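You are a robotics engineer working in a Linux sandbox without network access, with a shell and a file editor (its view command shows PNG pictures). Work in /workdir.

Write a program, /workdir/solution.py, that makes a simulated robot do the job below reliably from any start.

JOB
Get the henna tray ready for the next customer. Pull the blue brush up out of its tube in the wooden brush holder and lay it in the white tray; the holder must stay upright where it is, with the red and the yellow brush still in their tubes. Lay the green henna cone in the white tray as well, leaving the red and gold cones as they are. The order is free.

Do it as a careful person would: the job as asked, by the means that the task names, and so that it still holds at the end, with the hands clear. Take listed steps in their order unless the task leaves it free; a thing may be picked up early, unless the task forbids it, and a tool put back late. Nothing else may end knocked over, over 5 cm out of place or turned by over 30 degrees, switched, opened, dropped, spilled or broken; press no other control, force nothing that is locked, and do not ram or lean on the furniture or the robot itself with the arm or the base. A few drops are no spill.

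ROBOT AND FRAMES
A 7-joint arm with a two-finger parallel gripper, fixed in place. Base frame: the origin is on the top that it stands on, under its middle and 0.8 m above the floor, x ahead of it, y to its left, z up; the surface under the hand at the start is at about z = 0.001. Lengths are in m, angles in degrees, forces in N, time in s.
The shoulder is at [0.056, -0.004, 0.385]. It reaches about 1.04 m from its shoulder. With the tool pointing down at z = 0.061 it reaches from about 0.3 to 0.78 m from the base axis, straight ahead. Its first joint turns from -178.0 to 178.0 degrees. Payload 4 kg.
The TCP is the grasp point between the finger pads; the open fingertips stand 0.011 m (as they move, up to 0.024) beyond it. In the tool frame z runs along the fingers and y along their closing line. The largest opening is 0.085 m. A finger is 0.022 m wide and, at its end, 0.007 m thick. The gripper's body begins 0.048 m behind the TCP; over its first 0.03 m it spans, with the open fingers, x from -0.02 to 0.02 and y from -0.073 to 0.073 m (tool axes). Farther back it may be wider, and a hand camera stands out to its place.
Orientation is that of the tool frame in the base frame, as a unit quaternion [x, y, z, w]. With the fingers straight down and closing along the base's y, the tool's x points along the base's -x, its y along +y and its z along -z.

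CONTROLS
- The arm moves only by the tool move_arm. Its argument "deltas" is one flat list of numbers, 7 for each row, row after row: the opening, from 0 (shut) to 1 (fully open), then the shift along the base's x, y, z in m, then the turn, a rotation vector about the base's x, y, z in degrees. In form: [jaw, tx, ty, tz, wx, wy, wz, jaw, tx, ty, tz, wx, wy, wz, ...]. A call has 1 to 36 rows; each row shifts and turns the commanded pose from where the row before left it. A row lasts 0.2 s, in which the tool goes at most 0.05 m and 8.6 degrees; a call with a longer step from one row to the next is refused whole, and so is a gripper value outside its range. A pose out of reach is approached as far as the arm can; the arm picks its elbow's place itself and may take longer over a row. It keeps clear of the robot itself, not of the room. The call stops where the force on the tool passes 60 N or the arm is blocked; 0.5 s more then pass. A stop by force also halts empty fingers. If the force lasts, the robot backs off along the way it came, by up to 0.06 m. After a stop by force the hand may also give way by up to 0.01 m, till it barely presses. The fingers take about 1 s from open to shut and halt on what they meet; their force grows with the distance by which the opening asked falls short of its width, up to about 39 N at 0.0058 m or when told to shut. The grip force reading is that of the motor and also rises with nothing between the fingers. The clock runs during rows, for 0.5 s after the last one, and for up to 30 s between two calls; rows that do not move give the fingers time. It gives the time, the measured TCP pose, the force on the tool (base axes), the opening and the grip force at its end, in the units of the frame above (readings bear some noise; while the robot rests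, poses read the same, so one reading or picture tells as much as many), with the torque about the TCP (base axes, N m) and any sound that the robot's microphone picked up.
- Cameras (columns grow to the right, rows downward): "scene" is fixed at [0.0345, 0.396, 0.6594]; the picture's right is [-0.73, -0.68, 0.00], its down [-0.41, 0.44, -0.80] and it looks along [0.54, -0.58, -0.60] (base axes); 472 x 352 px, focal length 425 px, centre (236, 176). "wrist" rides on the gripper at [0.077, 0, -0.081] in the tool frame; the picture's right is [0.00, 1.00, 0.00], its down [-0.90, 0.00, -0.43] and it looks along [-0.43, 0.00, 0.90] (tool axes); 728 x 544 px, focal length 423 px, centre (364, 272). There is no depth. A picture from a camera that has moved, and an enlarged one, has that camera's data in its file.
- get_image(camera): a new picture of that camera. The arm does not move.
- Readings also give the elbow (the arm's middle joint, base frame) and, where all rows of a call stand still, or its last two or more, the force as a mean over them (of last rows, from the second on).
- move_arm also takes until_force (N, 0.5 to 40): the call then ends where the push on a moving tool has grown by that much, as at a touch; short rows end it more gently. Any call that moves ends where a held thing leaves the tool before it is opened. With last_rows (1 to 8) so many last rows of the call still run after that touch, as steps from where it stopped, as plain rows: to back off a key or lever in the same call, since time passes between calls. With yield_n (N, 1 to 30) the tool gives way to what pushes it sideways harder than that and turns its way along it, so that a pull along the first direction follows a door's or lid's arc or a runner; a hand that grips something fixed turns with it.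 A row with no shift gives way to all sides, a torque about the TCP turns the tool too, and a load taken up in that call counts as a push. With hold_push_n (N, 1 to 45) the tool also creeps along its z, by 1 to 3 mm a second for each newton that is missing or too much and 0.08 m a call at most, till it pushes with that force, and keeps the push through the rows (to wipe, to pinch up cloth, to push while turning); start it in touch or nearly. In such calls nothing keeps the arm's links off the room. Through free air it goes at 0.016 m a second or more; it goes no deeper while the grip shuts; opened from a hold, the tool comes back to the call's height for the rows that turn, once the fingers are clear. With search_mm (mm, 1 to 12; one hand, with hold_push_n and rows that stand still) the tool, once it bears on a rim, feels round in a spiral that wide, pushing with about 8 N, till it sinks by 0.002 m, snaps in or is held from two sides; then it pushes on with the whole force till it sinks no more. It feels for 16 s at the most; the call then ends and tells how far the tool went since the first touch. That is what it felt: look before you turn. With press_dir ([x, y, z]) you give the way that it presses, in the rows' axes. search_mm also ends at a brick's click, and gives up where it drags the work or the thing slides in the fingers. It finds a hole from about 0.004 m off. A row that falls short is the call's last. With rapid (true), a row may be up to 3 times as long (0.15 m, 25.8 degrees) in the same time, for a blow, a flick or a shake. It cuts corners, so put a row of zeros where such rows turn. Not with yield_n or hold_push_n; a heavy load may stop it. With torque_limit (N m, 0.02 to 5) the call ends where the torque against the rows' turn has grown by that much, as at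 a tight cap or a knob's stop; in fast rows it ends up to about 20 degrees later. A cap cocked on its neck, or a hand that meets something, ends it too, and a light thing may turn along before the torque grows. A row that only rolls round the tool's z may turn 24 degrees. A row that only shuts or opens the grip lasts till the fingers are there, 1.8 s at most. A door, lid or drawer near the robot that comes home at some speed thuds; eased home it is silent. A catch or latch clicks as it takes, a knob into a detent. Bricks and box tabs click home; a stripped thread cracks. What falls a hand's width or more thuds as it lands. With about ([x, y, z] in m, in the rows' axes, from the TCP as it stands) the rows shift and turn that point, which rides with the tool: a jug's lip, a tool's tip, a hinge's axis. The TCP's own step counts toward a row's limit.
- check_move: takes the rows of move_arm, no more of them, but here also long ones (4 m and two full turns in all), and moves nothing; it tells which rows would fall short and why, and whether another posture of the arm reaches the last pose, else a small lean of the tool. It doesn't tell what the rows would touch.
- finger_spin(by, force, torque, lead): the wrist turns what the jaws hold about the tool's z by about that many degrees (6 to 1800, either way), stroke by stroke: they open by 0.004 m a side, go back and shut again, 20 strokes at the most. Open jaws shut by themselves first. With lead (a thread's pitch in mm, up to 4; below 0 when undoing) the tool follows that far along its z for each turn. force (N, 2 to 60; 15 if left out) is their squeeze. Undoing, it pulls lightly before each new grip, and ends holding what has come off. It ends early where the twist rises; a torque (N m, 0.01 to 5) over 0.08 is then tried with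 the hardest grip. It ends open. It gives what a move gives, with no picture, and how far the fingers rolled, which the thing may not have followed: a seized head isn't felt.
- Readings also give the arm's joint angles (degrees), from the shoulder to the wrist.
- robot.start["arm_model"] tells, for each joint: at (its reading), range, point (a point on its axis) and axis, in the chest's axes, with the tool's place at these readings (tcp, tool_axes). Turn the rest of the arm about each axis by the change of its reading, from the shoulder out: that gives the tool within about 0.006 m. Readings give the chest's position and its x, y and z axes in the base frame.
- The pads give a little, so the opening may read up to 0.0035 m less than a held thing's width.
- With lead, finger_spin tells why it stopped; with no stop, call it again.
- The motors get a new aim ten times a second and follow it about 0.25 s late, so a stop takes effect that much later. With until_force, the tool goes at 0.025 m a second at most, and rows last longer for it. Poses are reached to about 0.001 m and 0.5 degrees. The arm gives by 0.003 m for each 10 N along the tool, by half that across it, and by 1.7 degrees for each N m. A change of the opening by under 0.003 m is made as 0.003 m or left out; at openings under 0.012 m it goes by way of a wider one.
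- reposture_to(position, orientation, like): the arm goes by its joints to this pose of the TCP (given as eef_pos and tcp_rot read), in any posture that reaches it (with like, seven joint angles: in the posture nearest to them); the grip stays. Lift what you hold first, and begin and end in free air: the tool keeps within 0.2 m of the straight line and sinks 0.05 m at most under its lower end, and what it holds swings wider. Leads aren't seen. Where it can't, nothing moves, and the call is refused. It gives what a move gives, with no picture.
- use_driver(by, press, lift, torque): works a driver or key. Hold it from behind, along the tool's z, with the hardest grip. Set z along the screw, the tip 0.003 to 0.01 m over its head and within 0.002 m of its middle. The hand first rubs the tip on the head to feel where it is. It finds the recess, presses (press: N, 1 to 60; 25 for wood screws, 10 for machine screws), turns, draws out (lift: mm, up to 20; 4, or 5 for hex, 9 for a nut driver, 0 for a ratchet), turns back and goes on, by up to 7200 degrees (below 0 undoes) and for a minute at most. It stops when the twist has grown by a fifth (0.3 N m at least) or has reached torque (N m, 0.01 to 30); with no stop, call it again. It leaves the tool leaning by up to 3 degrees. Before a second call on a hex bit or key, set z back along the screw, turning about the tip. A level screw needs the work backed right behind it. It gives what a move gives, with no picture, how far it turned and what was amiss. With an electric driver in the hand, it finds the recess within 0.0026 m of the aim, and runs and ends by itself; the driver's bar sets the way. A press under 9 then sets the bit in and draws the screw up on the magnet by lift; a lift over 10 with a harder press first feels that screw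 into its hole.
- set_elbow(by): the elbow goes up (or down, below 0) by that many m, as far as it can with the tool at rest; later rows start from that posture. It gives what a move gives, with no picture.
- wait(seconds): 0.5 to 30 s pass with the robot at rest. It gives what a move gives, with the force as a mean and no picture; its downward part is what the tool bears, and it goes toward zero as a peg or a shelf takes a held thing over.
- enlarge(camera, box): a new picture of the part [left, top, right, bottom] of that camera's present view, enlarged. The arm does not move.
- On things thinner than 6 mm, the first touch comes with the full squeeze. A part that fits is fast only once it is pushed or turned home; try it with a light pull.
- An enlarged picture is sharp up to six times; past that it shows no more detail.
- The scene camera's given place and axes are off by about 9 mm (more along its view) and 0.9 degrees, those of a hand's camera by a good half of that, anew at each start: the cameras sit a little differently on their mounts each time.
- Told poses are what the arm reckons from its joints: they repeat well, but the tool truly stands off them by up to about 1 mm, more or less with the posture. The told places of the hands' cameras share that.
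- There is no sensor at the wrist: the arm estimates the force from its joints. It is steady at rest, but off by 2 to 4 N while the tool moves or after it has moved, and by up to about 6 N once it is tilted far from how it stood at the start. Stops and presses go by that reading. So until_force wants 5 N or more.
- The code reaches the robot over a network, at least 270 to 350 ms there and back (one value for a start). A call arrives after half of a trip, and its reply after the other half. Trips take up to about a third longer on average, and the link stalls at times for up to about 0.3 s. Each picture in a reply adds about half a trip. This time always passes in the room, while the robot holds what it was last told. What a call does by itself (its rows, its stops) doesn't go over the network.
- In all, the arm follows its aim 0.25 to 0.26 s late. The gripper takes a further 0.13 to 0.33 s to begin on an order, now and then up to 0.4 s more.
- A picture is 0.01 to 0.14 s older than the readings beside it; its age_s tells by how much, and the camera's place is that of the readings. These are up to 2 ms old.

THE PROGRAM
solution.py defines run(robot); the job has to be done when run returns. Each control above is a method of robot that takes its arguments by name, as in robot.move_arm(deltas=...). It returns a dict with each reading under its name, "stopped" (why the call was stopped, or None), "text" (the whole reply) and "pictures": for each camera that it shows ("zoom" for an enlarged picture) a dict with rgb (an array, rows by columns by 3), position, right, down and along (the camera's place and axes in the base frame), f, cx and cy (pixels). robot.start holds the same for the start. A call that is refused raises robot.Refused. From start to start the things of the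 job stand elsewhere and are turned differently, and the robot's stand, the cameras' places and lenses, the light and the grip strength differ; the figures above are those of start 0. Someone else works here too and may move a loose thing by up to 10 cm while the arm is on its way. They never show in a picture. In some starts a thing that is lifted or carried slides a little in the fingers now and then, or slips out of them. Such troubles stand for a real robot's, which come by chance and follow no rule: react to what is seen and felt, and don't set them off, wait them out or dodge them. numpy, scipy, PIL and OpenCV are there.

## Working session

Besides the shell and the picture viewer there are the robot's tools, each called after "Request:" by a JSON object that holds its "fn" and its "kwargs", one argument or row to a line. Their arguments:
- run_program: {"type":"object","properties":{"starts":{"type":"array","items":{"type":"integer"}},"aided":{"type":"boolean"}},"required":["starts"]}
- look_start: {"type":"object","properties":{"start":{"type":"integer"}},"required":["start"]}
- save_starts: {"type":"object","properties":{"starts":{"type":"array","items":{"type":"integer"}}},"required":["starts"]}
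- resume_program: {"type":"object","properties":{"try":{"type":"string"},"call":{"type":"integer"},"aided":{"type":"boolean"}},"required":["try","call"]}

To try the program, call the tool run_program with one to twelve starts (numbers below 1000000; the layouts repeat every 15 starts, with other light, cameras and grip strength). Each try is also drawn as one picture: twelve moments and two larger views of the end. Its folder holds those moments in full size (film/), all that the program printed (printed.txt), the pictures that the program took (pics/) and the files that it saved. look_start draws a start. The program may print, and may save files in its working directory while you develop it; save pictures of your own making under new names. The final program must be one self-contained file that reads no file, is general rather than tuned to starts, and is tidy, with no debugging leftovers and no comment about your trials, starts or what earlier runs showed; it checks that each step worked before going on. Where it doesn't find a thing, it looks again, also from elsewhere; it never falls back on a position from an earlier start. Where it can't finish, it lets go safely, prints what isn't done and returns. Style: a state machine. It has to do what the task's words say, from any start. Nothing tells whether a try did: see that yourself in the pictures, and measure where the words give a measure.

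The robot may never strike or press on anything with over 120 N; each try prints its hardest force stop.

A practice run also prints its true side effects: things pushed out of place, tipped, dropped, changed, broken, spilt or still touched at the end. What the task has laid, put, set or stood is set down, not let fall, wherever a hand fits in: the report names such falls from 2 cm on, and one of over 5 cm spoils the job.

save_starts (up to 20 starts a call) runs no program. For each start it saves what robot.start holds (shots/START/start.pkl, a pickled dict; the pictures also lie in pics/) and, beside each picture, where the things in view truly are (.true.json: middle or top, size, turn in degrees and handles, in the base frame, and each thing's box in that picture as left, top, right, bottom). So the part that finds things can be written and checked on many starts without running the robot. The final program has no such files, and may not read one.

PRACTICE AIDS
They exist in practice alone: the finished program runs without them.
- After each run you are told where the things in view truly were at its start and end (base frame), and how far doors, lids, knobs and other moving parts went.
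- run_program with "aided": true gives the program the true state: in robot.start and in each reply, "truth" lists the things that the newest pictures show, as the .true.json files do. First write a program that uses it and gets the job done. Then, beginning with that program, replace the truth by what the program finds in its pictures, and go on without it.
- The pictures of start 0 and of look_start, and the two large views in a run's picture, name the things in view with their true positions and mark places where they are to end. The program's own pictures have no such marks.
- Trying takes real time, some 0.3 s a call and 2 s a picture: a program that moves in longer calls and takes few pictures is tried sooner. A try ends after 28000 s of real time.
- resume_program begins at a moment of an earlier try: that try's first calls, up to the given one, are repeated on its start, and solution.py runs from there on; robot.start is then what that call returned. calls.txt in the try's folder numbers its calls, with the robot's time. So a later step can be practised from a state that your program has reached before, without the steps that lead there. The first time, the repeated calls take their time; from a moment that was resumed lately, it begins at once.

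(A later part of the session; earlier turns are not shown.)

View /workdir/dev/sheet.png

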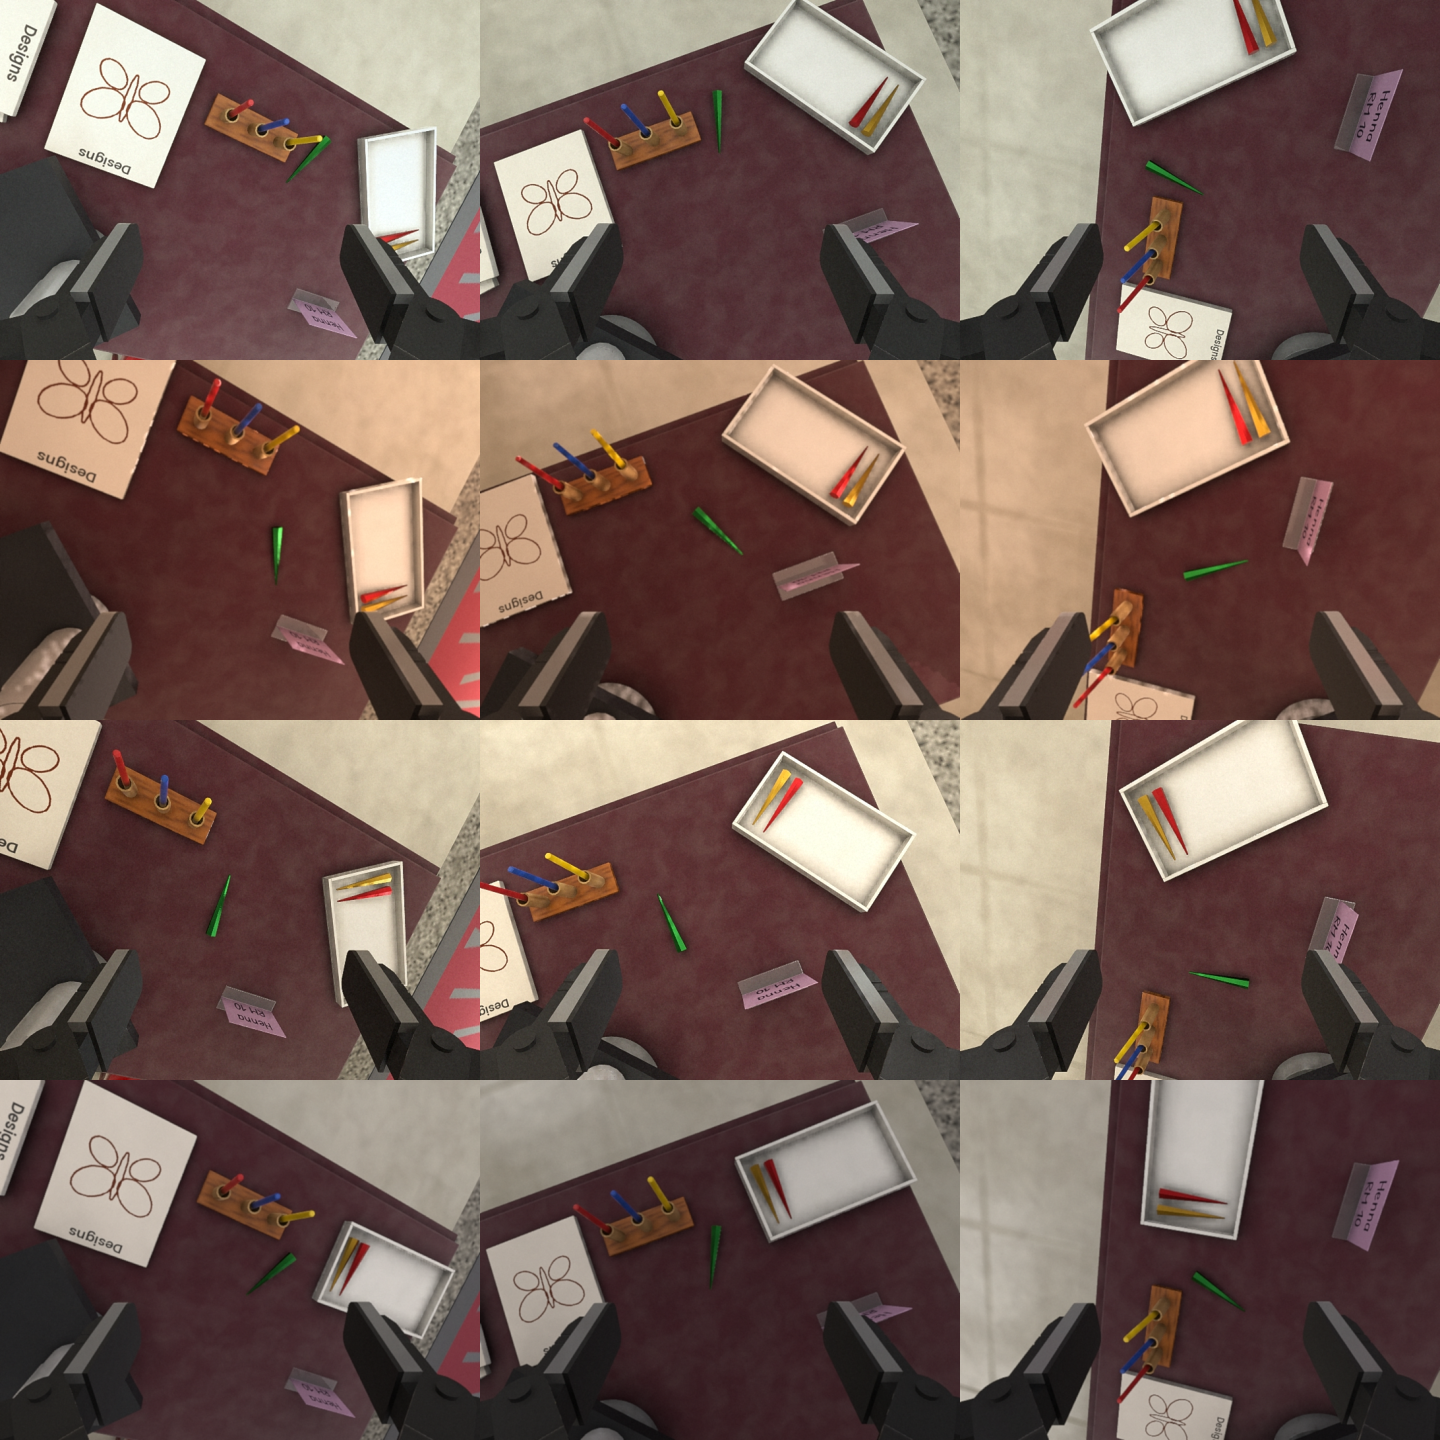

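```bash
cd /workdir; python - <<'EOF'
import pickle,numpy as np,cv2
A=pickle.load(open('runs/003_start9/log.pkl','rb')); B=pickle.load(open('runs/006_start0/log.pkl','rb'))
ims=[A[15],A[16],A[21],A[24],B[11],B[13]]
ims=[e['pic']['rgb'][:,:,::-1] for e in ims]
cv2.imwrite('dev/sheet.png',cv2.resize(np.vstack([np.hstack(ims[:3]),np.hstack(ims[3:])]),None,fx=0.8,fy=0.8,interpolation=cv2.INTER_AREA))
EOF
```

```text
(no output)
```

View /workdir/dev/sheet.png

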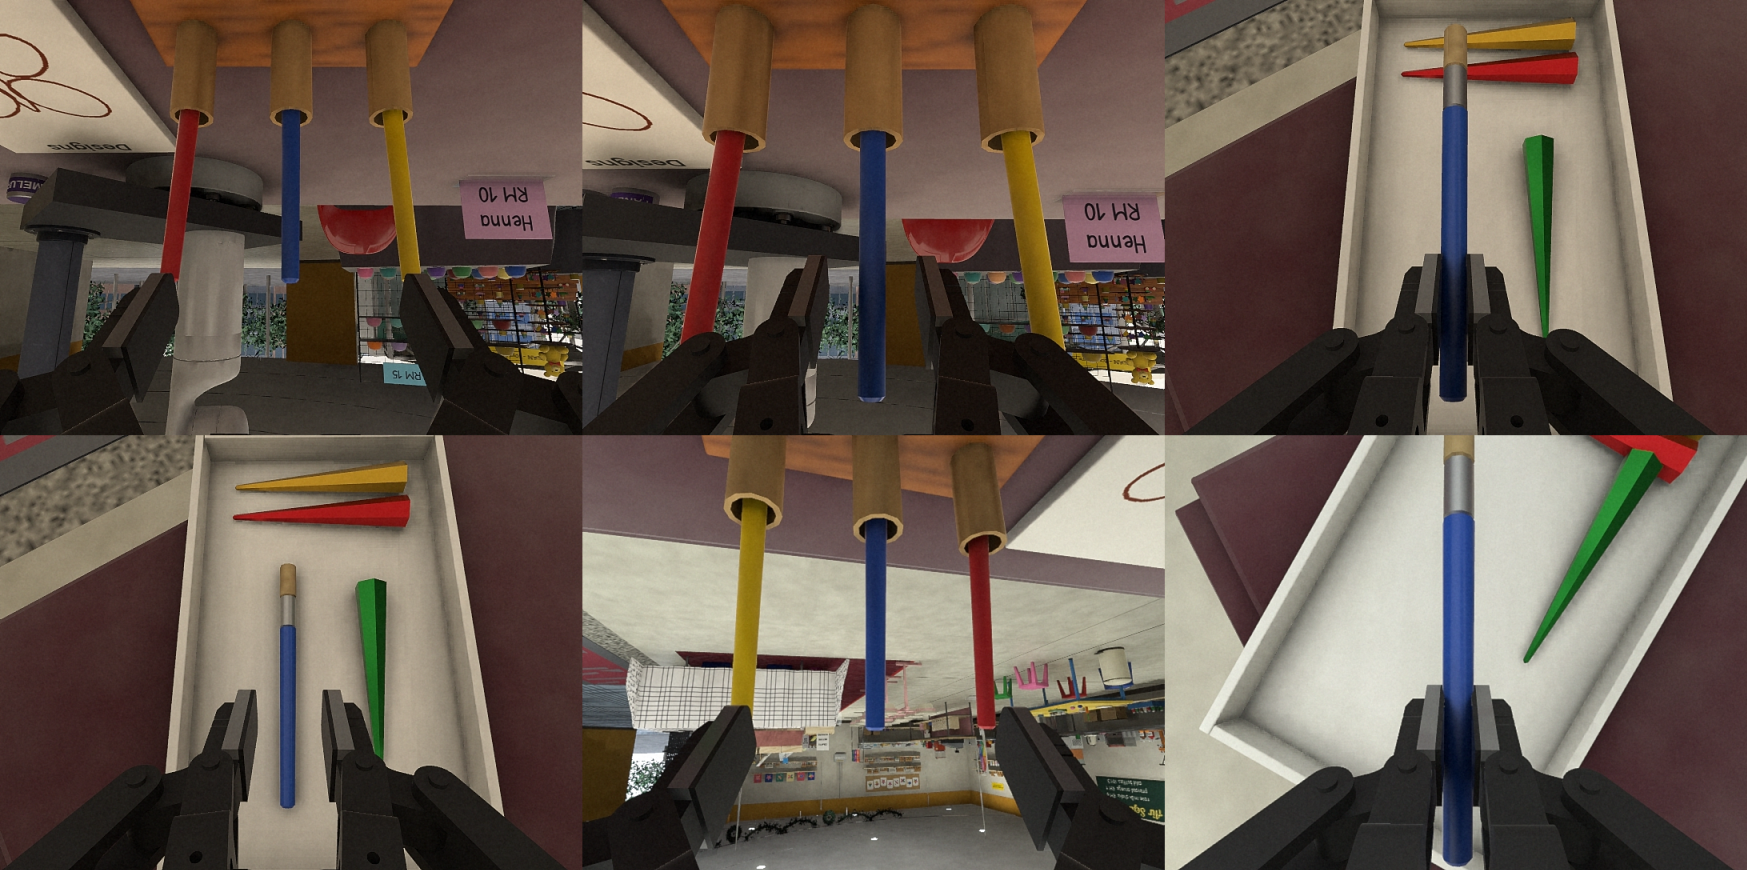

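```bash
cd /workdir; cat > dev/col.py <<'EOF'
import pickle,glob,numpy as np,cv2,sys
def gains(ims):
    px=np.vstack([i[::4,::4].reshape(-1,3) for i in ims]).astype(float); px=px[px.max(1)<250]
    s=px.sum(1); w=np.median(px[s>np.percentile(s,90)],0); return w.mean()/w,w
def masks(rgb,gn):
    r,g,b=cv2.split(cv2.GaussianBlur(rgb.astype(np.float32)*gn.astype(np.float32),(0,0),0.8))
    return dict(green=g-np.maximum(r,b)>3+0.2*g, blue=b-np.maximum(r,g)>4+0.2*b, red=r-np.maximum(g,b)>12+0.5*r,
      yellow=(g-b>12+0.42*g)&(g>0.68*r)&(g<1.05*r), pink=(np.minimum(r,b)-g>12+0.1*r)&(b>0.85*r)&(b<1.2*r))
C=dict(green=(0,255,0),blue=(0,120,255),red=(255,0,0),yellow=(255,255,0),pink=(255,0,255))
rows=[]
for f in sorted(glob.glob('runs/006*/log.pkl')):
    log=pickle.load(open(f,'rb')); S=[e for e in log if e['tag']=='survey']
    if len(S)<3: continue
    gn,w=gains([e['pic']['rgb'] for e in S]); print(f,gn.round(2),w)
    row=[]
    for e in S[1:2]+[x for x in log if x['tag']=='cone entry'][:1]:
        im=np.clip(e['pic']['rgb']*gn*0.6,0,255).astype(np.uint8)
        for k,m in masks(e['pic']['rgb'],gn).items(): im[m]=C[k]
        row.append(cv2.resize(im[:,:,::-1],(480,360),interpolation=cv2.INTER_AREA))
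    rows.append(np.hstack(row))
cv2.imwrite('dev/sheet.png',np.vstack([np.hstack(rows[i:i+2]) for i in (0,2,4,6)]))
EOF
python dev/col.py
```

```text
runs/006_start0/log.pkl [0.97 0.98 1.05] [232. 230. 215.]
runs/006_start1/log.pkl [0.93 0.99 1.09] [171. 160. 145.]
runs/006_start10/log.pkl [0.94 0.99 1.08] [187. 177. 162.]
runs/006_start11/log.pkl [0.83 1.01 1.25] [229. 187. 152.]
runs/006_start12/log.pkl [0.91 0.98 1.13] [235. 220. 190.]
runs/006_start2/log.pkl [0.95 0.99 1.07] [191. 185. 171.]
runs/006_start3/log.pkl [0.92 0.99 1.11] [230. 212. 190.]
runs/006_start5/log.pkl [0.96 1.   1.05] [192. 185. 176.]
runs/006_start7/log.pkl [0.96 0.99 1.05] [183. 176. 166.]
```

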